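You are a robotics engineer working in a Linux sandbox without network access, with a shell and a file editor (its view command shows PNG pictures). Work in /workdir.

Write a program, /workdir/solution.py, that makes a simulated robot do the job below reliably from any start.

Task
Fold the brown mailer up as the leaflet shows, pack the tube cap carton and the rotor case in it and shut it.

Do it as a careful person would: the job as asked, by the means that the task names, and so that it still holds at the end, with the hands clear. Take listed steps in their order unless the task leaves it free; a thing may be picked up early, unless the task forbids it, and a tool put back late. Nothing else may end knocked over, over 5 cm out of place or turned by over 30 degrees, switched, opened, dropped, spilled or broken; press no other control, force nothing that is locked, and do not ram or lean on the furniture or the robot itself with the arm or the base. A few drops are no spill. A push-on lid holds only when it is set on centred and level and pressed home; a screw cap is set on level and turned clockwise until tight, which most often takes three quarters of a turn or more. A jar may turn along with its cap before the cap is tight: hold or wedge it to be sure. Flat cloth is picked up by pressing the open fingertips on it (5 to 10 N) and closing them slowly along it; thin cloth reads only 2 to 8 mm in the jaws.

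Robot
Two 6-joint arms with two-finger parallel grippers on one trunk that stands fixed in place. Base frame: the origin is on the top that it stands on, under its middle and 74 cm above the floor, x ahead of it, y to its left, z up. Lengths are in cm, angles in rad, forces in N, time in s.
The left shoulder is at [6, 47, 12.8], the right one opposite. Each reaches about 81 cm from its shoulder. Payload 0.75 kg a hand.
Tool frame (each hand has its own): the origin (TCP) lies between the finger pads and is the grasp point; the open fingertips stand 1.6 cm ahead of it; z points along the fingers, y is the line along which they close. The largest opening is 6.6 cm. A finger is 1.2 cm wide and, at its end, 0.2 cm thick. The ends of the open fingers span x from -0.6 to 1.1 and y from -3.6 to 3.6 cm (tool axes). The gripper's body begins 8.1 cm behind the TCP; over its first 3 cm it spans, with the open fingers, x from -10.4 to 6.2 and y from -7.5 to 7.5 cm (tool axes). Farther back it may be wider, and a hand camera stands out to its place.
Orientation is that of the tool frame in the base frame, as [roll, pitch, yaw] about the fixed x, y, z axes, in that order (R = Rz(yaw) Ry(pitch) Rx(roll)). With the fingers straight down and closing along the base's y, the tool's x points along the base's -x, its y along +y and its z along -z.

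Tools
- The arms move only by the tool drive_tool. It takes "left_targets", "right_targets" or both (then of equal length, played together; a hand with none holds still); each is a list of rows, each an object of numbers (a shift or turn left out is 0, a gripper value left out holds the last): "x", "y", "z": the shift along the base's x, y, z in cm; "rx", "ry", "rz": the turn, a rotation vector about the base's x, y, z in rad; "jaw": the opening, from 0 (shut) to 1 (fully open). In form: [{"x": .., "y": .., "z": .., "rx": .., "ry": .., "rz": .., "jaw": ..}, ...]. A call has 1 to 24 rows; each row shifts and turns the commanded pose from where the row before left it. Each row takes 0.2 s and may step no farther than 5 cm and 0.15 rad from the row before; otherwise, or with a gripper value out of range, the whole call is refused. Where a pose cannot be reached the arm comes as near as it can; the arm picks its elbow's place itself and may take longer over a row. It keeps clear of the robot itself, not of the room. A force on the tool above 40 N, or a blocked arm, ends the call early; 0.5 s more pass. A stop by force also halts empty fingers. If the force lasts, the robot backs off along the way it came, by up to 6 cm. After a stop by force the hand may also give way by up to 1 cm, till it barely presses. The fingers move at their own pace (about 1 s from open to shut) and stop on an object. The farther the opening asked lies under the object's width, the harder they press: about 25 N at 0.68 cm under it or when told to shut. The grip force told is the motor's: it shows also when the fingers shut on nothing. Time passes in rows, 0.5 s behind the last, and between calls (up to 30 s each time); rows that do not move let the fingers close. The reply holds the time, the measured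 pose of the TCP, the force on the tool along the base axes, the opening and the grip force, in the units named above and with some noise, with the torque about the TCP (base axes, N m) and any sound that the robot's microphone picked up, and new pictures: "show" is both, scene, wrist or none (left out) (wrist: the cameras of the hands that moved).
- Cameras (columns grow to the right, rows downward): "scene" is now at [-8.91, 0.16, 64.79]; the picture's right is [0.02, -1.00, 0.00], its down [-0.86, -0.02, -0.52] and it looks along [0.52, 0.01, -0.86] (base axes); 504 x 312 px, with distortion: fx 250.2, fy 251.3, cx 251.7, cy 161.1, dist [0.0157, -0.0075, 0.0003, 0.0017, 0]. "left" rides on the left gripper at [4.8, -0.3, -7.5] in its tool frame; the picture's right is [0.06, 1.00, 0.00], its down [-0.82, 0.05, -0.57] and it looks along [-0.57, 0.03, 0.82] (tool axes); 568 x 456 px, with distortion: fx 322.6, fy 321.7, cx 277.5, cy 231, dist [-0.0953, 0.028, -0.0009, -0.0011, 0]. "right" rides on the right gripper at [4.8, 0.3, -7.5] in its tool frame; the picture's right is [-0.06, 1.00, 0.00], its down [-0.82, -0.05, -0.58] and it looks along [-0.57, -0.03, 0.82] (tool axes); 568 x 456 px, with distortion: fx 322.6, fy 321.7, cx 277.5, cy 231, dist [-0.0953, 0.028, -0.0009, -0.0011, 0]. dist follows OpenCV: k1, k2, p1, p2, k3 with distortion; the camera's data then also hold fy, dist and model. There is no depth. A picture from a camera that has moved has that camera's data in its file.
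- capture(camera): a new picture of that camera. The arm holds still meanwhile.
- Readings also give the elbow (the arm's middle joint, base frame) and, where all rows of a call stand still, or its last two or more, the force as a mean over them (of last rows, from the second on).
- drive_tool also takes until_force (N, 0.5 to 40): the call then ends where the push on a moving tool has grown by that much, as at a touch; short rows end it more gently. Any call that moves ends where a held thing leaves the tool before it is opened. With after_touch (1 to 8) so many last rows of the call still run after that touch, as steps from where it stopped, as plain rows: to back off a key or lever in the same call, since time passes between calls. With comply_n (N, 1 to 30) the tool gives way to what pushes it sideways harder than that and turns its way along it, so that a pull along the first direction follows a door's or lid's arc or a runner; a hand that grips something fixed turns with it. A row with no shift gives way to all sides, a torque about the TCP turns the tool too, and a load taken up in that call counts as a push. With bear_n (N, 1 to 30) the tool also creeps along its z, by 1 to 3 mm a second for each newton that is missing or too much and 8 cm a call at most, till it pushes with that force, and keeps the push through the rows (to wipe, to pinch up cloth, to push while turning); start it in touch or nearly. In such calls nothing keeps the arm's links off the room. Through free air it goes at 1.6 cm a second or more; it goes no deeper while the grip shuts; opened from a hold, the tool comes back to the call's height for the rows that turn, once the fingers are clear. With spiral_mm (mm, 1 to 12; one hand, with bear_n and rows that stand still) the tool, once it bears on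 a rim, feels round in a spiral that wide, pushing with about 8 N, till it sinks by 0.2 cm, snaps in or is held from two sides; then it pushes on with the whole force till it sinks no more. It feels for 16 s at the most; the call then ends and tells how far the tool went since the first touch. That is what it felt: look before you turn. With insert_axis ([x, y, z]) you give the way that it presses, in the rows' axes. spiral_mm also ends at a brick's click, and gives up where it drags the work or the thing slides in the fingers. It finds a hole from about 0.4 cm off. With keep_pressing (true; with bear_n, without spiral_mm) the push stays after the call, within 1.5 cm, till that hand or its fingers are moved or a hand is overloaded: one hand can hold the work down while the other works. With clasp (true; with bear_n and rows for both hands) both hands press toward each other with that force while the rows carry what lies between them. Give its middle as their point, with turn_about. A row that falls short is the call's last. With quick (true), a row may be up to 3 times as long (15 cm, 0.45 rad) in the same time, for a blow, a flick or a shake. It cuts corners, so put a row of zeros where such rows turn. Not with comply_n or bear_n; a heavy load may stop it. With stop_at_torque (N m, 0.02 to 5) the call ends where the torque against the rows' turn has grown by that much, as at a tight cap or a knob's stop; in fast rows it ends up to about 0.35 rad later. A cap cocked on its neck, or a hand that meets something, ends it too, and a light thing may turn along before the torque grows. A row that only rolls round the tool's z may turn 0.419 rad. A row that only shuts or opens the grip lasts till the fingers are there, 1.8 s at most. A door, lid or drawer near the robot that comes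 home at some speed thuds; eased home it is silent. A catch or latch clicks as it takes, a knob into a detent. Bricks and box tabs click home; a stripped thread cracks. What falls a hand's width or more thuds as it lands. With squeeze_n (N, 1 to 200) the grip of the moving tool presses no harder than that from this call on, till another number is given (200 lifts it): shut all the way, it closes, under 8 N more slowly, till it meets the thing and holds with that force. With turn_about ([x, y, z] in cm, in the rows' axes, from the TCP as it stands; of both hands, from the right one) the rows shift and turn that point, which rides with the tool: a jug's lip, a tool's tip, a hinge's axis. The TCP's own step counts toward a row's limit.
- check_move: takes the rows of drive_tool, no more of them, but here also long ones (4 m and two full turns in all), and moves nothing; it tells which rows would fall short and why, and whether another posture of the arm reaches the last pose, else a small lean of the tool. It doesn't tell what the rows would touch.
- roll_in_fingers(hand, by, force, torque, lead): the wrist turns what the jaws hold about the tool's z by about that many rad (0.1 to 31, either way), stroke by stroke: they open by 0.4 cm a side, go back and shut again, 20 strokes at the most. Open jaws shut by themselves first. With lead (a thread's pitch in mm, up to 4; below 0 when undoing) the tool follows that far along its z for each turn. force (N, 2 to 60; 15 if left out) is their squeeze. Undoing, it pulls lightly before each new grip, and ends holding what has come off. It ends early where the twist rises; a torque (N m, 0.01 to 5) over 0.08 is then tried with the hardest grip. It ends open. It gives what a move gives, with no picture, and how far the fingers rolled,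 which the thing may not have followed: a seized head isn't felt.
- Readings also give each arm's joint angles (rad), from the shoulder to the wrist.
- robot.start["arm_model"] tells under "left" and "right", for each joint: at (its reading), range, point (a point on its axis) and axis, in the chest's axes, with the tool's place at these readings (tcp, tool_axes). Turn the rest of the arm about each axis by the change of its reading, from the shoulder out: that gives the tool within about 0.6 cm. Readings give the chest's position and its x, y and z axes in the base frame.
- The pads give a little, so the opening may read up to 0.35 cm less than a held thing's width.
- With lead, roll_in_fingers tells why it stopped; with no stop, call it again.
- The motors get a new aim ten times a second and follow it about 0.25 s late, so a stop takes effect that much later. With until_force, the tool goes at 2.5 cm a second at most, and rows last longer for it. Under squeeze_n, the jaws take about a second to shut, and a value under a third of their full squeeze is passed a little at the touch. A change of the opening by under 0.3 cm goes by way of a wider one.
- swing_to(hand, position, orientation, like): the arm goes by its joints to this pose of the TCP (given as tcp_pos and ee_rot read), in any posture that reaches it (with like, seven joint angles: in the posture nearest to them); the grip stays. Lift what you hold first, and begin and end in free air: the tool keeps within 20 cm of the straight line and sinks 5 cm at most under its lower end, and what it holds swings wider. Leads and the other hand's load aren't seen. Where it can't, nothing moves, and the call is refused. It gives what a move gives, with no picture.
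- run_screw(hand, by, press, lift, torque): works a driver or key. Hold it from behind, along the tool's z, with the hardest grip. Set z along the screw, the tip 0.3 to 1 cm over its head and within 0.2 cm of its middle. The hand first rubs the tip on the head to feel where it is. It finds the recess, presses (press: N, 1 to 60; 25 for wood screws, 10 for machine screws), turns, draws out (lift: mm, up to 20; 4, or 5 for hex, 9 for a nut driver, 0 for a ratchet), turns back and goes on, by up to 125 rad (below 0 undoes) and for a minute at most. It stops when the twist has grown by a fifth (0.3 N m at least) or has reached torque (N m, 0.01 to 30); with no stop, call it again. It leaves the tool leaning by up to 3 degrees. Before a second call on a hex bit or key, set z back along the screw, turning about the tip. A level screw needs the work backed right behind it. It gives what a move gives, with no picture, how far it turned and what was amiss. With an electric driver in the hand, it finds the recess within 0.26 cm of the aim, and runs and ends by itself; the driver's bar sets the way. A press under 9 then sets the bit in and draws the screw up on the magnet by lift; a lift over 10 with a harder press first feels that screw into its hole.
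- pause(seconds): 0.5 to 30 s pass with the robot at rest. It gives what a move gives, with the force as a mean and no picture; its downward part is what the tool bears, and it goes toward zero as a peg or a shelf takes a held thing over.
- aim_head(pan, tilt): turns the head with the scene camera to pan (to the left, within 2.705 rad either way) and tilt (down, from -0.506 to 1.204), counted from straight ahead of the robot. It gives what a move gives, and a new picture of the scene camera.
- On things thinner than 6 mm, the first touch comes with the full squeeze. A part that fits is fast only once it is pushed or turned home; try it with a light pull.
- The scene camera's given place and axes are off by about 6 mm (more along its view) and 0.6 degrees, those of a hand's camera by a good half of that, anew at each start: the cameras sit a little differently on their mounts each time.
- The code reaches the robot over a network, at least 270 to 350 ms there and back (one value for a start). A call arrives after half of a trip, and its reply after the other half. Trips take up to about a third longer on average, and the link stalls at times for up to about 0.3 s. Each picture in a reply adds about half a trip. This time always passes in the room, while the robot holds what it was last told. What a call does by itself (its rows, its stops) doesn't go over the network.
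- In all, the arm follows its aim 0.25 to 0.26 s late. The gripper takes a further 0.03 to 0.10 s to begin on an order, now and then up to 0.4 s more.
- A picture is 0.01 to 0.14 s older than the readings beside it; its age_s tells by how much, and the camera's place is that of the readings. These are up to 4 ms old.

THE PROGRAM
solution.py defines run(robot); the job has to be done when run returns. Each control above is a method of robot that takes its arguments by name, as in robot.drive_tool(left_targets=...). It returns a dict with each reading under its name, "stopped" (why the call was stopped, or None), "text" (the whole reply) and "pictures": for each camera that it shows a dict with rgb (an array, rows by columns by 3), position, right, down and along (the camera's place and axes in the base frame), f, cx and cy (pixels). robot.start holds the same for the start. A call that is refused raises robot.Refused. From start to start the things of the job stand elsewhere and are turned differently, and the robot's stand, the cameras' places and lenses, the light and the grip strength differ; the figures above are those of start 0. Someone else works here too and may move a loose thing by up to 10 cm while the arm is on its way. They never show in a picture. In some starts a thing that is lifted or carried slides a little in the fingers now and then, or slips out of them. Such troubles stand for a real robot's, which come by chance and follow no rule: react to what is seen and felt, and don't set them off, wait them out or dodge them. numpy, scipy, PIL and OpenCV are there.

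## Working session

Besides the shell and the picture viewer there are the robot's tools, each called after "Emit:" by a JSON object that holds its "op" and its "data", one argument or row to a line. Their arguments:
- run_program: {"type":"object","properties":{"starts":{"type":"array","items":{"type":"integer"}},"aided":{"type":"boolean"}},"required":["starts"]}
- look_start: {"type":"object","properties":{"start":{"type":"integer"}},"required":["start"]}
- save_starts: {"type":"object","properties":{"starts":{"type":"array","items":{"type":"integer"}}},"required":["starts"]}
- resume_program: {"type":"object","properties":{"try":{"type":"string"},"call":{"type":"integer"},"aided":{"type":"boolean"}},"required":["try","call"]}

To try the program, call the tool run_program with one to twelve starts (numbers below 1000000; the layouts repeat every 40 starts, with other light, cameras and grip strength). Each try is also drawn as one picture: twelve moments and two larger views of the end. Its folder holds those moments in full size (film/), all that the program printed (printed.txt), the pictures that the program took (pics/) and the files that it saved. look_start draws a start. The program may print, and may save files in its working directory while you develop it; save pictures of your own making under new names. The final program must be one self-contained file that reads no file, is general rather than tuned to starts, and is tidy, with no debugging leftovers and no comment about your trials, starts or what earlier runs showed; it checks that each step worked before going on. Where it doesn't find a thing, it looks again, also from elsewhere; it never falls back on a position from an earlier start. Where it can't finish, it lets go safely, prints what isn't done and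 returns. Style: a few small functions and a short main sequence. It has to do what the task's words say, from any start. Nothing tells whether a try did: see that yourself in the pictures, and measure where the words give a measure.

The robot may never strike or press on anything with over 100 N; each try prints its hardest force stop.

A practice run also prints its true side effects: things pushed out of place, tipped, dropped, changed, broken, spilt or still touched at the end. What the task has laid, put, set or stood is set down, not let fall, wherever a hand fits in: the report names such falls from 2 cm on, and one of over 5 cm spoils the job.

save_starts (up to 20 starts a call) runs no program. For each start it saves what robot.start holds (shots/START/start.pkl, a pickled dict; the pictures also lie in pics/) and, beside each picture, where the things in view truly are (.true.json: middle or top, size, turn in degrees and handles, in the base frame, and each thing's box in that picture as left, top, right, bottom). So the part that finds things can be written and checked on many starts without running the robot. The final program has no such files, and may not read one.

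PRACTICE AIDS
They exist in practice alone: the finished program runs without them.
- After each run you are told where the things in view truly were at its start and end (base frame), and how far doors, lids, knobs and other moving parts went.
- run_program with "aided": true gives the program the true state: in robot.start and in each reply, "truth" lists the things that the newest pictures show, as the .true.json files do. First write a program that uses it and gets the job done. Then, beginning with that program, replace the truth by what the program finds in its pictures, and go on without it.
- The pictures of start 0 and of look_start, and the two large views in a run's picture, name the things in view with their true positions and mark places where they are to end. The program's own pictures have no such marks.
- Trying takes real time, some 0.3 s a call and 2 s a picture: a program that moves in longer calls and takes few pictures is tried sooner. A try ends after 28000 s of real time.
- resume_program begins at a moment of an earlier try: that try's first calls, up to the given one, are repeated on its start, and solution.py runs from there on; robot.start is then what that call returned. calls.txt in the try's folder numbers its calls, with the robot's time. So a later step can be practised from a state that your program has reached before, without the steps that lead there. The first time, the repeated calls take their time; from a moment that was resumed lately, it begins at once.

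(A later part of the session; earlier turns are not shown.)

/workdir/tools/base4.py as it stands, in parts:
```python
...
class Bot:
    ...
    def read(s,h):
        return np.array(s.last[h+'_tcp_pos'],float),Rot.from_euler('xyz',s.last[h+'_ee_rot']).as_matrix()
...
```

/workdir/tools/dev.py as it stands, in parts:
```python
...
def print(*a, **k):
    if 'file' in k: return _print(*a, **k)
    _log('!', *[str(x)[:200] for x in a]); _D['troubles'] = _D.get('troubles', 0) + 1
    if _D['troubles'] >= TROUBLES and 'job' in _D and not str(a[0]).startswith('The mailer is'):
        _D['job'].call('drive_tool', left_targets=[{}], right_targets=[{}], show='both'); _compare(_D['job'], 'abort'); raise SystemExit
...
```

```bash
cd /workdir; for s in 14 23 33 19 3 8 36 37; do echo "#### $s"; awk '/^== 2/{p=1} /^== 3/{p=0} p' runs/068_start$s/log.txt | grep -E "crease|follow|glance" | grep -v "hold<\|approach<hold" | cut -c1-170 | sed -E 's/<crease_front_wall//; s/agree.*err/err/'; done | head -120
```

```text
#### 14
== 2 crease_front_wall right from call 52 t=162 clock 03:52:34
54 169s approach<crease r[5.1 -3. 5.3] lag[-0.1 0. 0. ] F8 w6.60 rot[0.2 0.1 0.2] 
   #23 glance 0.98 at 23.1,-0.1,1 err 0.63,-0.55,0.0
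55 172s crease r[5.1 -3. 0.3] lag[-0. -0. 0.1] F17 w6.50 rot[-0.2 -0.1 -0.2] 
56 173s crease r[5.1 -3. 0.3] lag[-0.1 -0.1 -0.2] F9 w6.60 rot[0.1 -0.2 -0.1] 
57 175s crease r[5.1 -3. 0.3] lag[-0.1 -0.1 -0.2] F21 w6.60 rot[-0.7 -0.5 1.3] 
58 181s grip<crease r[5.1 -3. 0.3] lag[-0.1 -0. -0.2] F19 w5.88 rot[-0.6 -0.2 1. ] 
59 185s crease r[5.3 -3. 0.3] lag[-1.1 -0.3 -1.6] F8 w1.34 rot[-0.5 2.5 -0.4] 
60 188s crease r[5.3 -3. 8.3] lag[0.2 0. 0.2] F6 w1.90 rot[-0. -0.3 0.5] 
   #24 follow 0.89 at 24.2,-0.3,-0 err 0.67,-0.42,-0.1
! crease_front_wall (right) did not take.
   #26 glance 0.92 at 24.1,-0.4,-0 err 0.57,-0.52,-0.1
   #27 glance 0.90 at 24.0,-0.2,0 err 0.55,-0.24,0.0
   #28 follow 0.88 at 23.2,0.2,0 err 0.75,-0.42,0.0
72 220s approach<crease r[5.1 -3. 5.3] lag[-0.1 0.1 0.3] F8 w6.60 rot[0.2 -0.2 0.3] 
   #29 glance 0.98 at 23.1,0.1,0 err 0.67,-0.47,0.1
73 223s crease r[5.1 -3. 0.3] lag[-0.1 0. 0.1] F15 w6.53 rot[-0.3 -0.1 -0.2] 
74 224s crease r[5.1 -3. 0.3] lag[-0.2 -0. -0.2] F10 w6.60 rot[0.1 -0.2 -0.1] 
75 226s crease r[5.1 -3. 0.3] lag[-0.2 -0.1 -0.2] F18 w6.60 rot[-0.5 -0.5 0.7] 
76 232s grip<crease r[5.1 -3. 0.3] lag[-0.2 -0.1 -0.2] F17 w5.95 rot[-0.5 -0.2 0.8] 
77 234s crease r[5.2 -3. 0.8] lag[-0.1 -0. -0.1] F2 w6.60 rot[0. 0.2 0.2] 
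78 235s crease r[5.2 -3. 0.3] lag[-0. -0.1 -0.2] F17 w6.53 rot[-0.5 -0.3 -0.1] 
79 242s grip<crease r[5.2 -3. 0.3] lag[-0.1 -0.1 -0.2] F20 w5.64 rot[-0.2 -0.3 0.5] 
80 244s crease r[5. -3. 0.8] lag[0.1 -0. 0.1] F7 w6.60 rot[0.2 0.1 -0.1] 
81 245s crease r[5. -3. 0.3] lag[0.1 -0.2 -0.2] F21 w6.55 rot[-0.6 -0.2 0. ] 
82 251s grip<crease r[5. -3. 0.3] lag[0.2 -0.2 -0.2] F21 w6.00 rot[-0.4 -0.3 0.1] 
83 255s crease r[5.5 -3.2 0.3] lag[-1.1 -0.4 -1.7] F7 w1.39 rot[-0.4 2.6 -0.5] 
84 258s crease r[5.5 -3.2 8.3] lag[0.2 0.1 0.2] F6 w1.85 rot[0.1 -0.3 0.2] 
   #30 follow 0.88 at 24.3,-0.2,-1 err 0.73,-0.40,-0.6
! crease_front_wall (right) did not take.
   #32 glance 0.92 at 24.2,-0.2,-1 err 0.65,-0.45,-0.5
   #33 glance 0.90 at 24.2,-0.1,-0 err 0.61,-0.30,-0.4
   #34 follow 0.87 at 23.4,0.1,-0 err 0.70,-0.52,-0.2
96 291s approach<crease r[5.1 -3. 5.3] lag[-0.1 0.3 0.1] F8 w6.60 rot[0.2 0. -0. ] 
   #35 glance 0.98 at 23.4,0.1,-0 err 0.66,-0.53,-0.2
97 293s crease r[5.1 -3. 0.3] lag[-0.1 0. 0.1] F12 w6.55 rot[-0.2 -0.2 0.2] 
98 295s crease r[5.1 -3. 0.3] lag[-0.2 -0. -0.1] F9 w6.60 rot[0. 0. 0.4] 
99 296s crease r[5.1 -3. 0.3] lag[-0.2 -0.1 -0.2] F18 w6.60 rot[-0.3 -0.6 0.8] 
100 302s grip<crease r[5.1 -3. 0.3] lag[-0.1 0. -0.2] F16 w5.90 rot[-0.2 -0.4 0.5] 
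101 306s crease r[5.3 -3. 0.3] lag[-0.3 -0.1 -0.1] F20 w5.59 rot[0.3 1.5 -0.2] 
102 309s crease r[5.3 -3. 8.3] lag[0.2 0.1 0.2] F6 w6.10 rot[0.3 -0.5 0.1] 
   #36 follow 0.92 at 23.6,-0.0,-2 err 0.71,-0.42,-0.5 front=20
#### 23
== 2 crease_front_wall right from call 104 t=350 clock 03:56:23
110 379s approach<crease r[4.3 -2.9 6.4] lag[-0.3 -0.2 -0.1] F7 w6.60 rot[0. -0.1 -0.2] 
111 381s approach<crease r[5.1 -3. 5.3] lag[-0.2 -0. -0. ] F7 w6.60 rot[0.3 -0.1 0.1] 
   #47 glance 0.98 at 22.4,0.1,-2 err -0.29,-0.33,-0.7
112 384s crease r[5.1 -3. 0.3] lag[-0.2 -0.1 0.3] F16 w6.53 rot[0.1 -0.4 -0.4] 
113 385s crease r[5.1 -3. 0.3] lag[-0.2 -0.1 -0. ] F9 w6.60 rot[0.1 -0.3 -0. ] 
114 386s crease r[5.1 -3. 0.3] lag[-0.2 -0.1 -0. ] F22 w6.60 rot[0. -0.8 0.3] 
115 392s grip<crease r[5.1 -3. 0.3] lag[-0.4 -0.1 -0. ] F21 w6.11 rot[-0. -0.4 0.5] 
116 394s crease r[5.3 -3. 0.8] lag[-0.4 -0.1 -0.3] F8 w6.60 rot[0. -0.2 0.1] 
117 396s crease r[5.4 -3. 0.3] lag[-0.3 -0. -0.1] F22 w6.60 rot[0.4 -0.5 0.1] 
118 402s grip<crease r[5.4 -3. 0.3] lag[-0.6 -0. -0. ] F26 w5.94 rot[0.4 -0.5 0.3] 
119 406s crease r[5.1 -3. 0.3] lag[-1.3 -0.5 -1.8] F7 w0.89 rot[-0.7 2.4 -0.4] 
120 409s crease r[5.1 -3. 8.3] lag[-0. -0.2 -0.1] F8 w1.42 rot[0. -0.5 0.1] 
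   #48 follow 0.92 at 23.1,-0.5,-3 err -0.21,-0.47,-1.0
! crease_front_wall (right) did not take.
128 447s approach<crease r[4.3 -2.9 6.4] lag[-0.1 -0.1 -0.3] F7 w6.57 rot[-0.1 0. -0.2] 
129 448s approach<crease r[5.1 -3. 5.3] lag[-0. -0.1 -0.3] F8 w6.57 rot[0.4 -0.4 -0. ] 
   #53 glance 0.98 at 23.0,-0.4,-3 err -0.30,-0.39,-0.8
130 451s crease r[5.1 -3. 0.3] lag[-0.1 -0.2 0.3] F20 w6.50 rot[0.2 -0.3 -0.8] 
131 452s crease r[5.1 -3. 0.3] lag[-0.1 -0.2 -0. ] F10 w6.57 rot[0.3 -0.4 0.1] 
132 454s crease r[5.1 -3. 0.3] lag[-0.1 -0.2 -0. ] F23 w6.60 rot[0. -0.8 0.6] 
133 460s grip<crease r[5.1 -3. 0.3] lag[-0.4 -0.2 -0. ] F23 w6.04 rot[-0.2 -0.2 0.9] 
134 462s crease r[5.3 -3. 0.8] lag[-0.2 -0.2 -0.4] F3 w6.60 rot[-0. -0. 0.1] 
135 463s crease r[5.3 -3. 0.3] lag[-0.2 -0.2 -0. ] F25 w6.60 rot[0.1 -0.3 0. ] 
136 469s grip<crease r[5.3 -3. 0.3] lag[-0.5 -0.2 -0. ] F25 w5.91 rot[0.1 -0.4 0.6] 
137 473s crease r[5.1 -3.2 0.3] lag[-1.2 -0.4 -1.5] F10 w1.62 rot[-0.4 2.1 -0. ] 
138 477s crease r[5.1 -3.2 8.3] lag[0. -0.1 -0.2] F7 w2.15 rot[0.3 -0.5 0. ] 
   #54 follow 0.93 at 23.4,-0.8,-4 err -0.19,-0.47,-0.9
! crease_front_wall (right) did not take.
#### 33
== 2 crease_front_wall right from call 65 t=239 clock 03:54:09
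71 268s approach<crease r[4.3 -3. 6.4] lag[0.1 0.2 -0. ] F7 w6.60 rot[0.1 -0.3 -0.1] 
72 270s approach<crease r[5.1 -3. 5.3] lag[0.2 0.3 0.1] F4 w6.60 rot[0.2 0. -0. ] 
   #32 glance 0.98 at 23.3,0.8,-3 err -0.66,0.02,-0.4
73 273s crease r[5.1 -3. 0.3] lag[0.2 0. 0.1] F16 w6.48 rot[-0.2 -0.4 -0.7] 
74 274s crease r[5.1 -3. 0.3] lag[0.2 -0. -0.1] F8 w6.60 rot[-0.1 -0.3 0. ] 
75 276s crease r[5.1 -3. 0.3] lag[0.2 -0. -0.2] F21 w6.60 rot[-0.9 -0.7 0.5] 
76 282s grip<crease r[5.1 -3. 0.3] lag[0.2 0.1 -0.1] F18 w5.64 rot[-0.2 -0.5 0.7] 
77 284s crease r[4.9 -3. 0.8] lag[0.1 0.1 0. ] F9 w6.60 rot[-0.2 -0.2 -0.2] 
78 286s crease r[4.9 -3. 0.3] lag[0.1 0.1 -0.1] F19 w6.50 rot[-0.7 -0.3 -0.2] 
79 292s grip<crease r[4.9 -3. 0.3] lag[0.1 0.1 -0.1] F19 w6.26 rot[-0.5 -0.4 -0.1] 
80 294s crease r[5.3 -3. 0.8] lag[0. 0.2 0.2] F8 w6.60 rot[-0. -0. -0.] 
81 295s crease r[5.3 -3. 0.3] lag[0.1 0.1 -0.1] F19 w6.53 rot[-0.4 -0.5 0.2] 
82 301s grip<crease r[5.3 -3. 0.3] lag[0.1 0. -0.1] F18 w5.74 rot[-0.4 -0.5 0.4] 
83 305s crease r[5.9 -3. 0.3] lag[-0.2 -0.1 -0.1] F23 w5.62 rot[-0. 1.4 -0.5] 
84 309s crease r[5.9 -3. 8.3] lag[0.2 0.2 0.1] F6 w6.12 rot[0.2 -0.2 -0.3] 
   #33 follow 0.92 at 24.1,0.8,-4 err -0.56,0.03,0.2 front=20
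#### 19
== 2 crease_front_wall right from call 45 t=159 clock 03:52:23
47 166s approach<crease r[5.1 -3. 5.3] lag[-0.1 0.1 0.1] F7 w6.60 rot[-0. -0. -0.1] 
   #20 glance 0.97 at 22.2,0.1,2 err 0.13,0.18,1.0
48 169s crease r[5.1 -3. 0.3] lag[-0.1 -0.1 -0. ] F14 w6.60 rot[-0.3 0.1 0.8] 
49 170s crease r[5.1 -3. 0.3] lag[-0.1 -0.1 -0. ] F8 w6.60 rot[-0.3 0.2 0.4] 
50 172s crease r[5.1 -3. 0.3] lag[-0.1 -0.1 -0. ] F22 w6.60 rot[-0.3 -0.6 1.2] 
51 178s grip<crease r[5.1 -3. 0.3] lag[-0.3 -0.1 -0. ] F22 w5.91 rot[-0.2 -0. 1.5] 
52 182s crease r[5.1 -3.1 0.3] lag[-0.2 -0.1 0.1] F23 w5.58 rot[0.6 1.2 -0.6] 
53 186s crease r[5.1 -3.1 8.3] lag[0.1 -0.1 0. ] F7 w6.09 rot[-0.1 -0.4 0.3] 
   #21 follow 0.92 at 22.4,0.2,1 err 0.26,0.31,1.1 front=18
#### 3
== 2 crease_front_wall right from call 46 t=162 clock 03:52:26
49 172s approach<crease r[5.1 -3. 5.3] lag[-0.1 0.1 -0. ] F7 w6.61 rot[-0.1 -0. 0.2] 
   #22 glance 0.97 at 22.8,-0.1,4 err -0.89,-0.41,-0.4
50 175s crease r[5.1 -3. 0.3] lag[-0.1 -0.2 -0. ] F15 w6.61 rot[-0.1 0.1 0.6] 
51 177s crease r[5.1 -3. 0.3] lag[-0.1 -0.2 -0. ] F9 w6.61 rot[-0.4 0.3 0.4] 
52 178s crease r[5.1 -3. 0.3] lag[-0.1 -0.2 -0.1] F23 w6.61 rot[-0.4 -0.4 1.3] 
53 184s grip<crease r[5.1 -3. 0.3] lag[-0.2 -0.1 -0. ] F21 w6.14 rot[-0.3 -0.1 1.4] 
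54 186s crease r[5.4 -3. 0.8] lag[-0.1 0.1 0.1] F8 w6.61 rot[0.1 -0.1 0.3] 
55 188s crease r[5.4 -3. 0.3] lag[-0.1 -0.1 -0.1] F22 w6.61 rot[0.1 -0.2 0.4] 
56 194s grip<crease r[5.4 -3. 0.3] lag[-0.4 -0.1 -0. ] F24 w5.87 rot[-0.1 0.1 0.8] 
57 198s crease r[5.4 -3. 0.3] lag[-0.2 -0.2 -0. ] F24 w5.60 rot[0. 1.4 -0.3] 
58 201s crease r[5.4 -3. 8.3] lag[0.2 -0.1 0.1] F6 w6.10 rot[-0.1 -0.3 0.1] 
   #23 follow 0.92 at 23.1,0.0,3 err -0.75,-0.26,-0.3 front=21
#### 8
== 2 crease_front_wall right from call 49 t=170 clock 03:52:49
51 177s approach<crease r[5.1 -3. 5.3] lag[0.1 0.2 -0.3] F9 w6.60 rot[0.1 0.1 0.1] 
   #23 glance 0.97 at 23.1,-0.7,5 err 0.01,-0.39,-0.4
```

```bash
cd /workdir; cat > tools/creases.py <<'EOF'
import glob,re,sys
for d in sorted(glob.glob('runs/0[5-9]*')+glob.glob('runs/1*')):
    if d[5:8] < sys.argv[1]: continue
    try: L=open(d+'/log.txt').read().split('\n')
    except: continue
    for i,l in enumerate(L):
        m=re.search(r'grip<crease (\w)\[(.*?)\] lag\[(.*?)\] F(\d+) w([\d.]+)(.*)',l)
        if not m: continue
        n=re.search(r'crease \w\[(.*?)\] lag\[(.*?)\] F(\d+) w([\d.]+)',L[i+1]) if i+1<len(L) else None
        if not n or float(n[1].split()[2])>0.6: continue
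        p=[float(x) for x in m[2].split()]
        kind='front' if abs(p[1])<4.5 and p[0]>0 else 'wing' if p[0]<-10 else 'inner'
        print(kind, d[5:], 'w',m[5],'->',n[4], 'OK ' if float(n[4])>4 else 'BAD','lag',m[3],'F',m[4],m[6][:24])
EOF
python3 tools/creases.py 062 | sort -k1,1 -k4,4n
```

```text
(no output)
```

```bash
cd /workdir; sed -i 's/m=re.search(r.grip<crease (\\w)/m=re.search(r\x27grip<crease\\S* (\\w)/; s/n=re.search(r.crease \\w/n=re.search(r\x27crease\\S* \\w/' tools/creases.py; python3 tools/creases.py 062 | sort -k1,1 -k4,4n | cut -c1-120
```

```text
front 068_start37 w 5.70 -> 5.60 OK  lag 0.1 0.1 -0.2 F 17  rot[-0.3 -0.5 0.4] 
front 066_start8 w 5.71 -> 5.61 OK  lag -0. 0. -0.1 F 21  rot[-0.3 -0.2 0.9] 
front 068_start8 w 5.71 -> 5.61 OK  lag 0.2 0.1 -0.2 F 17  rot[-0.1 -0.4 0.6] 
front 066_start37 w 5.73 -> 5.63 OK  lag 0.1 -0. -0.2 F 20  rot[-0.4 -0.4 0.6] 
front 068_start33 w 5.74 -> 5.62 OK  lag 0.1 0. -0.1 F 18  rot[-0.4 -0.5 0.4] 
front 066_start19 w 5.76 -> 5.61 OK  lag -0.3 -0.1 -0.  F 21  rot[-0.4 -0.1 1.4] 
front 066_start36 w 5.78 -> 5.60 OK  lag -0.1 -0.1 -0.2 F 20  rot[-0.4 0. 1.2] 
front 066_start3 w 5.85 -> 5.38 OK  lag -0.2 0. -0.1 F 24  rot[-0.2 -0.1 1.6] 
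front 068_start3 w 5.87 -> 5.60 OK  lag -0.4 -0.1 -0.  F 24  rot[-0.1 0.1 0.8] 
front 068_start36 w 5.87 -> 5.60 OK  lag -0.4 -0.1 -0.2 F 22  rot[-0.2 0.1 0.6] 
front 068_start14 w 5.88 -> 1.34 BAD lag -0.1 -0. -0.2 F 19  rot[-0.6 -0.2 1. ] 
front 068_start14 w 5.90 -> 5.59 OK  lag -0.1 0. -0.2 F 16  rot[-0.2 -0.4 0.5] 
front 068_start19 w 5.91 -> 5.58 OK  lag -0.3 -0.1 -0.  F 22  rot[-0.2 -0. 1.5] 
front 068_start23 w 5.91 -> 1.62 BAD lag -0.5 -0.2 -0.  F 25  rot[0.1 -0.4 0.6] 
front 068_start23 w 5.94 -> 0.89 BAD lag -0.6 -0. -0.  F 26  rot[0.4 -0.5 0.3] 
front 066_start30 w 5.95 -> 5.59 OK  lag -0.3 0. -0.  F 23  rot[-0.5 0.2 0.9] 
front 066_start19 w 5.97 -> 0.81 BAD lag -0.3 0. 0.  F 21  rot[-0.2 -0.2 0.9] 
front 066_start30 w 5.98 -> 1.73 BAD lag -0.2 0.1 0.  F 22  rot[-0.3 -0. 0.9] 
front 068_start14 w 6.00 -> 1.39 BAD lag 0.2 -0.2 -0.2 F 21  rot[-0.4 -0.3 0.1] 
front 066_start30 w 6.05 -> 1.73 BAD lag -0.3 0.1 -0.  F 21  rot[-0.4 -0.1 0.9] 
front 062_start37 w 6.08 -> 0.00 BAD lag -0.2 -0.1 -0.2 F 29  rot[-0.5 -0.3 0.8] 
front 062_start12 w 6.12 -> 5.91 OK  lag -0.2 -0.1 -0.1 F 29  rot[-0.4 -0.5 0.7] 
front 062_start19 w 6.21 -> 0.00 BAD lag -0.2 -0.1 -0.  F 29  rot[-0.1 -0.3 0.7] 
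front 062_start19 w 6.21 -> 0.00 BAD lag -0.2 -0.1 -0.  F 29  rot[-0.4 -0.3 0.8] 
front 062_start37 w 6.21 -> 0.00 BAD lag -0.3 -0.1 -0.2 F 26  rot[-0.5 -0.2 1. ] 
front 062_start37 w 6.24 -> 5.60 OK  lag -0.2 -0.1 -0.2 F 26  rot[-0.5 -0.2 1. ] 
front 066_start3 w 6.25 -> 2.00 BAD lag -0.3 0.1 -0.1 F 23  rot[-0.2 -0. 1.3] 
front 062_start36 w 6.30 -> 0.00 BAD lag -0.2 -0. -0.2 F 30  rot[-0.3 -0.2 1. ] 
front 062_start3 w 6.32 -> 0.00 BAD lag -0.1 -0.2 -0.1 F 29  rot[-0.8 -0.3 0.8] 
front 062_start12 w 6.33 -> 0.00 BAD lag -0.2 -0. -0.  F 25  rot[-0.2 -0.2 0.7] 
front 062_start21 w 6.33 -> 0.00 BAD lag -0.2 -0.1 0.  F 29  rot[-0.3 -0.2 1.1] 
front 062_start19 w 6.36 -> 0.00 BAD lag -0.3 -0. -0.  F 29  rot[-0.2 -0.1 0.9] 
front 062_start12 w 6.37 -> 0.00 BAD lag -0.2 -0.1 -0.1 F 31  rot[-0.4 -0.3 0.8] 
front 062_start25 w 6.39 -> 0.00 BAD lag -0.3 -0. -0.  F 28  rot[-0.1 -0.2 0.9] 
front 062_start21 w 6.40 -> 0.00 BAD lag -0.2 -0.1 0.  F 30  rot[-0.4 -0.3 1. ] 
front 062_start21 w 6.40 -> 0.00 BAD lag -0.3 0. 0.  F 30  rot[-0.2 -0.2 0.9] 
front 062_start3 w 6.41 -> 0.00 BAD lag -0.2 -0. -0.1 F 29  rot[-0.2 -0.3 0.6] 
front 062_start3 w 6.48 -> 0.00 BAD lag -0.2 -0.2 -0.1 F 30  rot[-0.5 -0.3 0.9] 
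front 062_start25 w 6.51 -> 0.00 BAD lag -0.3 -0.1 -0.1 F 29  rot[-0.4 -0.1 0.7] 
front 062_start25 w 6.54 -> 0.00 BAD lag -0.3 0.1 -0.1 F 31  rot[0. -0.2 0.7] 
inner 063_start3 w 4.66 -> 0.00 BAD lag -0.1 0. 0.1 F 17  rot[0.4 -0.1 -0.1] 
inner 063_start19 w 4.86 -> 4.68 OK  lag -0.1 0.3 -0.  F 18  rot[0.7 0. -0.2] 
inner 063_start30 w 4.92 -> 0.74 BAD lag -0.1 -0.1 0.1 F 19  rot[0.4 0.1 -0.5] 
inner 063_start30 w 5.06 -> 4.78 OK  lag -0.1 -0.1 0.1 F 18  rot[0.3 0.2 -0.1] 
inner 063_start3 w 5.09 -> 0.00 BAD lag -0.1 -0.1 0.1 F 20  rot[0.1 -0. -0.2] 
inner 063_start30 w 5.16 -> 0.00 BAD lag -0.1 -0.1 0.1 F 22  rot[0.2 -0. -0. ] 
inner 063_start3 w 5.17 -> 0.00 BAD lag -0.1 -0.1 0.  F 19  rot[0.1 0. -0. ] 
inner 063_start19 w 5.28 -> 5.16 OK  lag -0. 0.1 -0.  F 18  rot[0.5 -0.1 0. ] 
inner 068_start36 w 5.30 -> 5.26 OK  lag -0.3 -0.1 -0.  F 20  rot[-0. 0.1 -0.2] 
inner 063_start19 w 5.34 -> 0.00 BAD lag -0. -0.1 0.1 F 19  rot[-0.6 0.1 0.1] 
inner 063_start25 w 5.36 -> 0.00 BAD lag -0.1 0.2 0.1 F 17  rot[0.8 0.2 -0.2] 
inner 063_start36 w 5.38 -> 0.00 BAD lag -0. 0.2 -0.1 F 17  rot[0.8 -0. -0.1] 
inner 066_start36 w 5.38 -> 0.46 BAD lag -0.2 0.3 -0.  F 13  rot[0.4 -0.1 0. ] 
inner 066_start36 w 5.39 -> 1.26 BAD lag -0.3 -0.5 -0.1 F 10  rot[-0.6 0.5 0.2] 
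inner 066_start19 w 5.40 -> 5.37 OK  lag -0. 0.3 -0.  F 13  rot[0.2 0.2 0. ] 
inner 066_start36 w 5.41 -> 5.38 OK  lag -0.1 0.4 -0.  F 12  rot[0.2 0.1 -0.1] 
inner 066_start36 w 5.42 -> 5.39 OK  lag -0.2 -0.3 -0.1 F 9  rot[-0.5 0.3 0.1] 
inner 068_start33 w 5.45 -> 5.40 OK  lag -0.2 -0.1 -0.1 F 16  rot[-0.7 0.5 0. ] 
inner 068_start8 w 5.45 -> 5.41 OK  lag -0.3 -0.3 -0.1 F 10  rot[-0.6 0.3 -0.1] 
inner 068_start14 w 5.47 -> 5.40 OK  lag -0.3 -0.2 -0.1 F 9  rot[-0.5 0.1 0.1] 
inner 068_start37 w 5.47 -> 5.41 OK  lag -0.2 -0.2 -0.1 F 11  rot[-0.4 0.4 0.1] 
inner 068_start14 w 5.52 -> 5.40 OK  lag -0.2 0.1 -0.  F 20  rot[0.2 0.3 0. ] 
inner 068_start19 w 5.52 -> 5.40 OK  lag -0.1 -0. -0.1 F 21  rot[0. -0. 0.1] 
inner 068_start3 w 5.53 -> 5.42 OK  lag -0.3 0.1 0.  F 19  rot[0.1 0.2 0.2] 
inner 063_start25 w 5.55 -> 0.00 BAD lag 0. 0.2 0.  F 15  rot[0.7 0.4 -0.3] 
inner 066_start30 w 5.57 -> 5.40 OK  lag -0.2 -0.2 -0.  F 12  rot[-0.5 0.1 0.1] 
inner 068_start33 w 5.57 -> 5.42 OK  lag -0.2 0.2 -0.1 F 10  rot[0.4 0.3 -0.1] 
inner 066_start19 w 5.58 -> 5.37 OK  lag -0.1 -0.2 0.1 F 13  rot[-0.2 -0.1 0.1] 
inner 068_start23 w 5.58 -> 5.41 OK  lag -0.2 0.1 -0.1 F 12  rot[0.3 -0. -0.1] 
inner 066_start30 w 5.59 -> 5.45 OK  lag -0.1 0.2 0.2 F 16  rot[-0. -0. -0.] 
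inner 066_start3 w 5.60 -> 5.44 OK  lag -0.3 -0.3 0.  F 10  rot[-0.5 0.3 0.1] 
inner 068_start3 w 5.60 -> 5.44 OK  lag -0.2 0.1 0.1 F 14  rot[0.1 0.1 -0.3] 
inner 068_start37 w 5.60 -> 5.41 OK  lag -0.4 0.1 -0.1 F 19  rot[0.3 0.5 -0.3] 
inner 063_start19 w 5.61 -> 0.00 BAD lag -0. 0.1 -0.  F 19  rot[0.6 0.2 -0.1] 
inner 068_start23 w 5.61 -> 5.45 OK  lag -0.3 -0.1 -0.  F 21  rot[-0.2 0.1 -0. ] 
inner 066_start37 w 5.63 -> 5.47 OK  lag -0.2 -0.3 -0.1 F 12  rot[-0.3 0.3 0.1] 
inner 068_start19 w 5.64 -> 5.40 OK  lag -0.2 -0.2 0.1 F 12  rot[-0.3 0.1 0.3] 
inner 068_start8 w 5.64 -> 5.45 OK  lag -0.1 0.1 0.1 F 14  rot[0.2 0. -0. ] 
inner 063_start36 w 5.66 -> 0.00 BAD lag -0. -0.1 -0.1 F 17  rot[0.2 0. -0.2] 
inner 066_start37 w 5.66 -> 5.47 OK  lag -0.1 0.3 -0.1 F 12  rot[0.6 0.1 -0.2] 
inner 068_start36 w 5.66 -> 5.41 OK  lag -0.3 -0.1 -0.1 F 17  rot[-0.6 0.6 -0. ] 
inner 066_start8 w 5.68 -> 5.45 OK  lag -0.2 -0.2 -0.  F 10  rot[-0.4 0.1 0.2] 
inner 066_start8 w 5.71 -> 5.48 OK  lag -0.1 0.2 0.1 F 11  rot[0.2 -0. -0. ] 
inner 066_start3 w 5.72 -> 5.53 OK  lag -0.2 0.1 0.1 F 14  rot[0.1 -0. -0. ] 
inner 062_start21 w 5.77 -> 5.49 OK  lag -0.1 -0.1 0.  F 22  rot[-0.1 0.1 0.1] 
inner 063_start25 w 5.77 -> 0.00 BAD lag -0.1 -0.1 0.  F 18  rot[0.2 0.2 -0.3] 
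inner 063_start36 w 5.79 -> 0.00 BAD lag -0. -0. -0.1 F 17  rot[0.3 -0. 0. ] 
inner 062_start3 w 5.92 -> 5.51 OK  lag -0.1 -0. 0.  F 20  rot[0. 0.4 0.1] 
inner 062_start37 w 5.95 -> 5.66 OK  lag -0.1 -0.1 -0.1 F 16  rot[-0.4 0.2 -0.2] 
inner 062_start3 w 5.96 -> 5.63 OK  lag -0.2 0.1 0.  F 23  rot[0.1 0.2 -0. ] 
inner 062_start25 w 5.98 -> 5.39 OK  lag -0.3 -0.2 -0.1 F 22  rot[-0.2 0.2 0.3] 
inner 062_start36 w 6.02 -> 5.34 OK  lag -0.2 -0. -0.1 F 20  rot[-0. 0.3 -0.5] 
inner 062_start37 w 6.02 -> 5.73 OK  lag -0.2 0. -0.1 F 23  rot[0.1 0.3 0. ] 
inner 062_start25 w 6.04 -> 5.74 OK  lag -0.2 -0. 0.1 F 23  rot[0. 0. -0.4] 
inner 062_start21 w 6.05 -> 5.74 OK  lag -0.1 -0.1 -0.1 F 18  rot[0. 0.1 -0.2] 
inner 062_start36 w 6.05 -> 0.00 BAD lag -0.1 0. -0.1 F 22  rot[0.3 0.1 -0.2] 
inner 062_start36 w 6.05 -> 0.00 BAD lag -0.2 0.1 -0.1 F 20  rot[0.4 0.1 -0. ] 
inner 062_start12 w 6.07 -> 5.77 OK  lag 0. -0. -0. F 23  rot[-0. -0.1 -0.1] 
inner 062_start36 w 6.11 -> 5.41 OK  lag -0.3 -0.1 -0.1 F 17  rot[-0.3 0.4 0.4] 
inner 062_start19 w 6.15 -> 5.79 OK  lag -0.2 0.1 -0.  F 22  rot[0.4 0.3 -0.1] 
inner 062_start19 w 6.18 -> 5.76 OK  lag -0.1 -0. 0.  F 22  rot[-0.2 0.1 -0. ] 
inner 062_start12 w 6.21 -> 5.82 OK  lag -0.2 0. 0.  F 21  rot[0.2 0.2 -0.4] 
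wing 068_start33 w 4.75 -> 4.70 OK  lag 0. 0. -0.1 F 22  rot[0.1 0.4 0.1] 
wing 068_start19 w 4.77 -> 4.71 OK  lag -0.1 0. -0.  F 21  rot[-0.1 0.2 0. ] 
wing 068_start33 w 4.80 -> 4.51 OK  lag 0.1 0. -0.1 F 21  rot[-0.1 0.3 0.1] 
wing 068_start37 w 4.80 -> 4.67 OK  lag -0.1 0.4 0.  F 10  rot[0.6 0.2 0.1] 
wing 068_start36 w 4.85 -> 4.72 OK  lag -0.2 0.2 0.1 F 12  rot[0.4 0.1 -0.3] 
wing 066_start3 w 4.91 -> 4.72 OK  lag 0. 0.3 -0.1 F 12  rot[0.4 0.1 -0. ] 
wing 066_start19 w 4.92 -> 4.71 OK  lag -0. 0.2 0.  F 13  rot[0.3 0.1 -0.2] 
wing 066_start37 w 4.93 -> 4.77 OK  lag -0. 0.3 0.  F 12  rot[0.3 0.1 0. ] 
wing 066_start8 w 4.98 -> 4.79 OK  lag -0.1 0.2 0.1 F 14  rot[0.2 0.1 0.1] 
wing 066_start30 w 4.99 -> 4.80 OK  lag -0.1 0.3 0.  F 14  rot[0.1 0.1 -0. ] 
wing 062_start37 w 5.09 -> 4.83 OK  lag -0. 0.2 0.1 F 19  rot[0.4 -0. 0. ] 
wing 066_start36 w 5.09 -> 4.80 OK  lag -0.1 0.2 0.1 F 12  rot[0.3 0. -0.1] 
```

```bash
cd /workdir; for r in 068_start36 068_start19 068_start37 066_start36 066_start19 066_start3; do echo "#### $r"; awk '/^== 5/{p=1} /^== 6/{p=0} p' runs/$r/log.txt | grep -vE "item|approach|look_from|glance" | cut -c1-190 | sed -E 's/<fold_back_wall//; s/agree.*err/err/' | head -22; done
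```

```text
#### 068_start36
== 5 fold_back_wall left from call 93 t=300 clock 03:55:39
96 311s hold r[-1.9 -0. 0.3] lag[0.1 -0.3 -0.4] F16 w6.58 
97 315s swing<route 
99 319s scoop l[-16.5 11. 1.1] lag[0.1 -0. -0. ] F6 w2.06 
100 322s scoop l[-16.5 10. 2.8] lag[0.1 0.3 -0.4] F6 w0.35 
101 323s grip<scoop l[-16.5 10. 2.8] lag[0.1 0.2 -0.2] F5 w0.21 
102 326s carry l[-14.8 10.8 6.3] lag[0.1 0. 0.1] F3 w0.19 
103 329s carry l[-11.2 11.1 9.8] lag[-0.4 -0.1 0.3] F11 w0.21 
104 332s slide<drag l[-11.2 11.1 9.8] lag[0.2 -0.1 -0.1] F8 w0.19 r[-1.6 0.4 0.3] lag[-0.4 -0.3 -0.3] F11 w6.59 
105 333s slide<drag l[-11.2 11.1 9.8] lag[0.4 0.1 -0. ] F6 w0.19 r[-1.6 0.4 0.3] lag[0. -0.1 -0.3] F10 w6.58 
106 336s carry l[-5.9 11.1 11.5] lag[-0. -0.2 -0.1] F20 w0.22 
107 339s release r[3.2 -4.8 9.5] lag[0.4 -0.1 0.1] F10 w6.59 
108 343s fold_back_wall r[2.6 -20.8 19. ] lag[0.2 -0.1 0.2] F5 w6.59 
109 349s carry l[-2.7 11.1 9.9] lag[0.3 0.4 -1. ] F8 w0.70 
110 351s carry l[-9.3 11.1 10.3] lag[0.3 -0.1 0.7] F17 w0.54 
111 354s release l[-4.3 15.5 15.3] lag[-0.1 0.2 -0.2] F5 w3.02 
112 358s swing<route 
   #34 follow 0.60 at 28.4,-0.1,34 err -0.15,-0.19,-0.2 lid=-6 Lwin=25(-28) Ltop=12(-12)
! fold_back_wall (left) did not take.
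115 367s hold<square_up l[0.3 10. 0.3] lag[-0. 0.1 0. ] F14 w0.00 
117 372s hold<square_up r[-0.3 -10. 0.3] lag[-0.2 -0.2 -0.1] F18 w0.00 
118 375s slide<drag l[0.5 10. 0.3] lag[-0.1 -0.2 -0.1] F19 w0.00 r[-0.3 -10. 0.3] lag[0.1 -0.9 0. ] F11 w0.00 
#### 068_start19
== 5 fold_back_wall left from call 85 t=291 clock 03:55:30
88 302s hold r[-1.9 -0. 0.3] lag[0.3 -0.1 -0.2] F21 w6.54 
89 306s swing<route 
91 310s scoop l[-16.5 10.9 1.1] lag[0. -0.1 -0. ] F5 w1.98 
92 313s scoop l[-16.5 10. 2.8] lag[0.1 0.4 -0.4] F5 w0.36 
93 314s grip<scoop l[-16.5 10. 2.8] lag[0.1 0.1 -0.2] F3 w0.21 
94 318s carry l[-14.8 10.8 6.3] lag[0. 0. 0.] F2 w0.21 
95 321s carry l[-11.2 11. 9.8] lag[0. -0. 0.] F9 w0.21 
96 323s slide<drag l[-11.2 11. 9.8] lag[0.2 0. -0. ] F9 w0.21 r[-1.9 0.1 0.3] lag[-0.4 -0.3 -0.2] F12 w6.60 
97 325s slide<drag l[-11.2 11. 9.8] lag[0.3 0.2 -0. ] F7 w0.21 r[-1.9 0.1 0.3] lag[-0.1 0. -0.2] F12 w6.57 
98 327s carry l[-5.9 11.1 11.5] lag[0.2 0.1 -0.1] F21 w0.24 
99 330s release r[2.6 -4.9 9.6] lag[0.1 -0.1 -0. ] F10 w6.60 
100 334s fold_back_wall r[2.6 -20.9 19. ] lag[0. 0.1 0.2] F5 w6.60 
101 340s carry l[-2.7 11.1 9.9] lag[-0.2 0.1 -1.1] F6 w0.24 
102 343s carry l[-9.3 11.1 10.3] lag[-0.2 0.2 -0.7] F4 w0.21 
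103 345s release l[-4.7 15.7 14. ] lag[-0.1 0. 0.1] F5 w3.00 
104 349s swing<route 
   #34 follow 0.96 at 26.2,-0.1,-1 err 0.30,0.33,0.5 Lwin=8
#### 068_start37
== 5 fold_back_wall left from call 176 t=481 clock 03:59:55
179 492s hold r[-1.9 -0. 0.3] lag[0.1 0.1 -0.4] F19 w6.56 
180 496s swing<route 
182 500s scoop l[-16.5 11. 1. ] lag[0.1 0.1 0. ] F4 w1.95 
183 503s scoop l[-16.5 10.1 2.8] lag[0.1 0.4 -0.3] F5 w0.35 
184 504s grip<scoop l[-16.5 10.1 2.8] lag[0.1 0.2 -0.1] F3 w0.19 
185 507s carry l[-14.8 10.9 6.3] lag[0.2 0.1 -0.1] F3 w0.19 
186 510s carry l[-11.2 11.1 9.8] lag[0.2 0.1 -0.1] F11 w0.19 
187 513s slide<drag l[-11.2 11.1 9.8] lag[0.2 0.1 0. ] F10 w0.19 r[-1.9 0.4 0.3] lag[-0.6 0. -0.3] F13 w6.59 
188 514s slide<drag l[-11.2 11.1 9.8] lag[0.4 0. -0. ] F9 w0.19 r[-1.9 0.4 0.3] lag[-0.1 0.1 -0.3] F9 w6.59 
189 517s carry l[-5.9 11.2 11.5] lag[0.2 0. -0.2] F22 w0.19 
190 520s release r[2.8 -4.6 9.6] lag[0.1 0. -0.2] F11 w6.59 
191 524s fold_back_wall r[2.7 -21. 19. ] lag[0.2 0.2 -0.1] F5 w6.59 
192 530s carry l[-2.7 11.2 9.9] lag[0.3 0.3 -0.8] F7 w0.19 
193 532s carry l[-9.3 11.2 10.3] lag[-0.1 0.1 -0.3] F6 w0.19 
194 535s release l[-4.7 15.8 14.4] lag[0.1 0.1 -0. ] F4 w2.98 
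195 539s swing<route 
   #66 follow 0.90 at 25.4,-0.4,-5 err 0.42,-0.15,-0.1 Lwin=6
#### 066_start36
== 5 fold_back_wall left from call 96 t=325 clock 03:03:42
99 336s hold r[-1.9 -0. 0.3] lag[-0.1 -0.1 -0.4] F18 w6.54 
100 340s swing<route 
102 344s scoop l[-16.5 10.8 1.1] lag[0. -0. 0.1] F4 w2.11 
103 347s scoop l[-16.5 9.9 2.7] lag[0.1 0.4 -0.4] F5 w0.37 
104 348s grip<scoop l[-16.5 9.9 2.7] lag[0.1 0.2 -0.2] F5 w0.19 
105 353s carry l[-11.2 10.9 9.8] lag[0.1 -0. 0. ] F9 w0.21 
106 356s slide<drag l[-11.2 10.9 9.8] lag[0.2 -0. 0. ] F9 w0.19 r[-1.6 0.4 0.3] lag[-0.5 -0. -0.3] F11 w6.59 
107 357s slide<drag l[-11.2 10.9 9.8] lag[0.3 0. 0. ] F10 w0.19 r[-1.6 0.4 0.3] lag[-0.3 0. -0.3] F10 w6.59 
108 360s carry l[-5.9 10.9 11.5] lag[0.3 -0. 0. ] F21 w0.22 
109 363s release r[2.9 -4.6 9.5] lag[0. 0. -0.] F10 w6.59 
110 367s fold_back_wall r[2.2 -21. 19. ] lag[-0. 0.1 -0. ] F5 w6.59 
111 372s carry l[-3.3 10.9 10.2] lag[0.3 0.1 -0.5] F6 w0.19 
112 375s carry l[-9.3 10.9 10.3] lag[-0.1 0. -0.2] F9 w0.19 
113 378s release l[-4.6 15.5 14.4] lag[0.1 -0.1 0. ] F4 w3.01 
114 382s swing<route 
   #40 follow 0.91 at 25.9,-0.2,-3 err -0.22,-0.11,-0.4 Lwin=10(-2)
#### 066_start19
== 5 fold_back_wall left from call 85 t=287 clock 03:02:31
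88 297s hold r[-1.9 0. 0.3] lag[0.2 -0. -0.2] F19 w6.51 
89 302s swing<route 
91 306s scoop l[-16.5 11. 1. ] lag[0.1 -0. -0. ] F3 w2.04 
92 309s scoop l[-16.5 10.1 2.8] lag[0.2 0.4 -0.4] F5 w0.39 
93 310s grip<scoop l[-16.5 10.1 2.8] lag[0.2 0.2 -0.2] F4 w0.21 
94 315s carry l[-11.2 11.1 9.8] lag[0.1 0. -0.1] F8 w0.21 
95 318s slide<drag l[-11.2 11.1 9.8] lag[0.2 0. 0.1] F4 w0.21 r[-1.9 0.2 0.3] lag[-0.5 -0.1 -0.1] F11 w6.54 
96 319s slide<drag l[-11.2 11.1 9.8] lag[0.4 0.1 0.1] F7 w0.21 r[-1.9 0.2 0.3] lag[-0.2 0. -0.1] F11 w6.54 
97 322s carry l[-5.9 11.2 11.5] lag[0.3 0. -0. ] F22 w0.24 
98 325s release r[2.6 -4.8 9.7] lag[0.2 0.1 0.1] F10 w6.57 
99 329s fold_back_wall r[2.1 -20.9 19. ] lag[0. 0.2 0.2] F6 w6.57 
100 334s carry l[-3.4 11.2 10.2] lag[0.8 0.5 -0.3] F11 w0.78 
101 337s carry l[-9.3 11.2 10.3] lag[-0.3 0.2 -0.6] F3 w0.21 
102 340s release l[-4.8 15.9 14.1] lag[-0.2 0.1 -0.1] F5 w3.00 
103 344s swing<route 
   #37 follow 0.89 at 26.3,-1.4,-8 err 0.23,0.32,1.2 Lwin=9(-2)
#### 066_start3
== 5 fold_back_wall left from call 92 t=313 clock 03:03:14
95 324s hold r[-1.9 0. 0.3] lag[0. -0.2 -0.2] F19 w6.50 
96 328s swing<route 
98 332s scoop l[-16.5 10.9 1.1] lag[0.1 0.1 0. ] F5 w2.00 
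99 335s scoop l[-16.5 10. 2.8] lag[0.1 0.2 -0.2] F4 w0.25 
100 336s grip<scoop l[-16.5 10. 2.8] lag[0.1 0.1 -0.2] F2 w0.22 
101 341s carry l[-11.1 11.1 9.8] lag[-0.1 -0.1 -0. ] F4 w0.22 
102 344s slide<drag l[-11.1 11.1 9.8] lag[0.1 0. -0. ] F10 w0.22 r[-2. 0.1 0.3] lag[-0.6 -0.3 -0.2] F11 w6.53 
103 345s slide<drag l[-11.1 11.1 9.8] lag[0.4 0.1 -0. ] F10 w0.22 r[-2. 0.1 0.3] lag[-0.1 -0.1 -0.2] F10 w6.52 
104 348s carry l[-5.8 11.1 11.5] lag[-0. 0. 0.] F18 w0.22 
105 351s release r[2.5 -5. 9.6] lag[0.2 -0. -0. ] F10 w6.53 
106 354s fold_back_wall r[2.2 -20.9 19. ] lag[0. -0.2 0. ] F4 w6.53 
107 360s carry l[-3.3 11.1 10.2] lag[0.2 0.2 -0.7] F5 w0.20 
108 363s carry l[-9.3 11.1 10.3] lag[-0.2 0.1 -0.2] F6 w0.20 
109 366s release l[-4.7 15.7 14.5] lag[0.2 0. 0.2] F4 w3.01 
110 369s swing<route 
   #41 follow 0.87 at 25.5,-0.3,-2 err -0.75,-0.26,-0.9 Lwin=10
```

```bash
cd /workdir; awk '/^== 5/{p=1} /^== 6/{p=0} p' runs/068_start36/log.txt | cut -c1-200 | sed -n 1,60p | grep -v item; cat tools/truth.py | head -50
```

```text
== 5 fold_back_wall left from call 93 t=300 clock 03:55:39
95 308s approach<hold r[-1.9 -0. 7.3] lag[0. -0. 0.2] F12 w6.59 
   #32 glance 0.97 at 32.5,-0.2,2 agree 0.97 clear 16 err -0.34,-0.16,0.5
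96 311s hold<fold_back_wall r[-1.9 -0. 0.3] lag[0.1 -0.3 -0.4] F16 w6.58 
97 315s swing<route 
98 317s approach<scoop l[-16.8 13.5 3.8] lag[-0.1 -0.1 0. ] F3 w2.06 
   #33 glance 0.93 at 32.2,-0.5,2 agree 0.95 clear 9 err -0.64,-0.55,0.6
99 319s scoop<fold_back_wall l[-16.5 11. 1.1] lag[0.1 -0. -0. ] F6 w2.06 
100 322s scoop<fold_back_wall l[-16.5 10. 2.8] lag[0.1 0.3 -0.4] F6 w0.35 
101 323s grip<scoop l[-16.5 10. 2.8] lag[0.1 0.2 -0.2] F5 w0.21 
102 326s carry<fold_back_wall l[-14.8 10.8 6.3] lag[0.1 0. 0.1] F3 w0.19 
103 329s carry<fold_back_wall l[-11.2 11.1 9.8] lag[-0.4 -0.1 0.3] F11 w0.21 
104 332s slide<drag l[-11.2 11.1 9.8] lag[0.2 -0.1 -0.1] F8 w0.19 r[-1.6 0.4 0.3] lag[-0.4 -0.3 -0.3] F11 w6.59 
105 333s slide<drag l[-11.2 11.1 9.8] lag[0.4 0.1 -0. ] F6 w0.19 r[-1.6 0.4 0.3] lag[0. -0.1 -0.3] F10 w6.58 
106 336s carry<fold_back_wall l[-5.9 11.1 11.5] lag[-0. -0.2 -0.1] F20 w0.22 
107 339s release<fold_back_wall r[3.2 -4.8 9.5] lag[0.4 -0.1 0.1] F10 w6.59 
108 343s fold_back_wall r[2.6 -20.8 19. ] lag[0.2 -0.1 0.2] F5 w6.59 
109 349s carry<fold_back_wall l[-2.7 11.1 9.9] lag[0.3 0.4 -1. ] F8 w0.70 
110 351s carry<fold_back_wall l[-9.3 11.1 10.3] lag[0.3 -0.1 0.7] F17 w0.54 
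111 354s release<fold_back_wall l[-4.3 15.5 15.3] lag[-0.1 0.2 -0.2] F5 w3.02 
112 358s swing<route 
113 360s look_from<survey l[2.6 21.2 19. ] lag[-0. 0. -0.1] F4 w6.59 r[2.6 -20.8 19. ] lag[0.1 -0.2 0.2] F3 w6.59 
   #34 follow 0.60 at 28.4,-0.1,34 agree 0.96 clear 68 err -0.15,-0.19,-0.2 lid=-6 Lwin=25(-28) Ltop=12(-12)
! fold_back_wall (left) did not take.
114 364s approach<hold l[0.3 10. 7.3] lag[0. -0.3 0. ] F5 w0.00 
   #35 glance 0.95 at 28.5,-0.2,34 agree 0.97 clear 14 err -0.14,-0.30,-0.1 back=66 Lwin=25(-28) Ltop=12(-12)
115 367s hold<square_up l[0.3 10. 0.3] lag[-0. 0.1 0. ] F14 w0.00 
116 369s approach<hold r[-0.3 -10. 7.3] lag[0.3 0.2 0.1] F8 w0.00 
   #36 glance 0.95 at 28.5,-0.2,35 agree 0.95 clear 38 err -0.21,-0.25,0.9 Ltop=12(-12)
117 372s hold<square_up r[-0.3 -10. 0.3] lag[-0.2 -0.2 -0.1] F18 w0.00 
118 375s slide<drag l[0.5 10. 0.3] lag[-0.1 -0.2 -0.1] F19 w0.00 r[-0.3 -10. 0.3] lag[0.1 -0.9 0. ] F11 w0.00 
119 377s slide<drag l[0.5 10. 0.3] lag[-0.1 -0.2 -0. ] F18 w0.00 r[-0.3 -10. 0.3] lag[-0.8 -0.4 0. ] F3 w0.00 
120 378s slide<drag l[0.5 10. 0.3] lag[0.4 0.1 -0. ] F14 w0.00 r[-0.3 -10. 0.3] lag[-0.4 -0.1 0. ] F8 w0.00 
121 381s release<square_up l[2.5 11.6 9.8] lag[0.2 -0. -0.1] F3 w3.01 
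122 384s release<square_up r[1. -11.9 9.8] lag[0.1 -0.1 0.2] F3 w3.01 
123 386s look_from<survey l[3.9 21.3 19. ] lag[0. 0.1 -0.2] F5 w6.59 r[3.9 -20.7 19. ] lag[0.1 -0.2 0.1] F5 w6.59 
   #37 follow 0.86 at 27.5,-0.3,6 agree 0.95 clear 91 err -0.26,-0.14,-0.1 Lwin=25(-27) Ltop=11(-11)
124 390s approach<hold l[0. 11.5 7.3] lag[-0.2 -0. -0.2] F5 w0.00 
   #38 glance 0.94 at 27.5,-0.5,6 agree 0.96 clear 22 err -0.33,-0.26,-0.0 front=67 back=57(+3) Lwin=25(-27) Ltop=11(-11)
125 393s hold<square_up l[-0. 11.5 0.3] lag[-0.1 0. -0. ] F18 w0.00 
126 395s approach<hold r[-0. -11.5 7.3] lag[0.1 -0.5 0.3] F6 w0.00 
   #39 glance 0.97 at 27.5,-0.4,7 agree 0.98 clear 13 err -0.33,-0.06,0.6 Ltop=11(-11)
127 398s hold<square_up r[-0. -11.5 0.3] lag[-0. -0.5 -0.1] F16 w0.00 
128 400s slide<drag l[0.1 11.4 0.3] lag[-0.2 0.3 -0. ] F12 w0.00 r[-0. -11.5 0.3] lag[0.1 -0.5 0. ] F8 w0.00 
129 401s slide<drag l[0.1 11.4 0.3] lag[-0.1 0.4 -0. ] F21 w0.00 r[-0. -11.5 0.3] lag[0.1 -0.4 -0. ] F7 w0.00 
130 404s release<square_up l[1.6 13.3 9.7] lag[-0. -0. -0.1] F5 w3.01 
131 407s release<square_up r[1.7 -13.5 9.7] lag[0.2 -0.1 0.1] F3 w3.01 
132 409s look_from<survey l[3.6 21.1 19. ] lag[0. 0.2 0.2] F5 w6.59 r[3.6 -20.9 19. ] lag[0.2 -0. -0.2] F5 w6.59 
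   #40 follow 0.87 at 26.8,0.3,2 agree 0.95 clear 97 err -0.17,-0.07,0.3 Lwin=25(-27) Ltop=11(-11)
133 414s swing<route 
134 416s approach<pinch l[-12.2 17. 9.8] lag[-0.1 -0.1 -0. ] F4 w3.20 
   #41 glance 0.21 at 26.8,0.3,2 agree 0.21 clear 14 err 1.83,1.03,-11.7 Lwin=25(-27) Ltop=8(-8) Linn=16(+3)
! fold_back_wall (left): the mailer is not where it was.
TRUE_NAMES={'front wall':'front','back wall':'back','lid':'lid','tuck flap':'flap'}
for _k,_s in (('right','left'),('left','right')):
    TRUE_NAMES.update({f'{_k} {a}':f'{_s} {b}' for a,b in (('front ear','front ear'),('back ear','back ear'),('outer wall','outer'),('wall top','top'),('inner wall','inner'),('lid wing','wing'))})
def truth_of(things):
    out={}
    for t in things:
        n=t['name']
        if n=='brown mailer': out.update(x=t['centre'][0],y=t['centre'][1],heading=wrap(t['yaw']-90),tilt=t.get('tilt',0))
        elif n[13:] in TRUE_NAMES and 'now' in t: out[TRUE_NAMES[n[13:]]]=t['now']
        elif n in ('tube cap carton','rotor case'): out[n.split()[-1]]=(*t['centre'],t['yaw'],t.get('tilt',0))
    return out
def short(n): return n if ' ' not in n else n[0].upper()+''.join(w[0] if n.endswith('ear') else w[:3] for w in n.split()[1:])
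```

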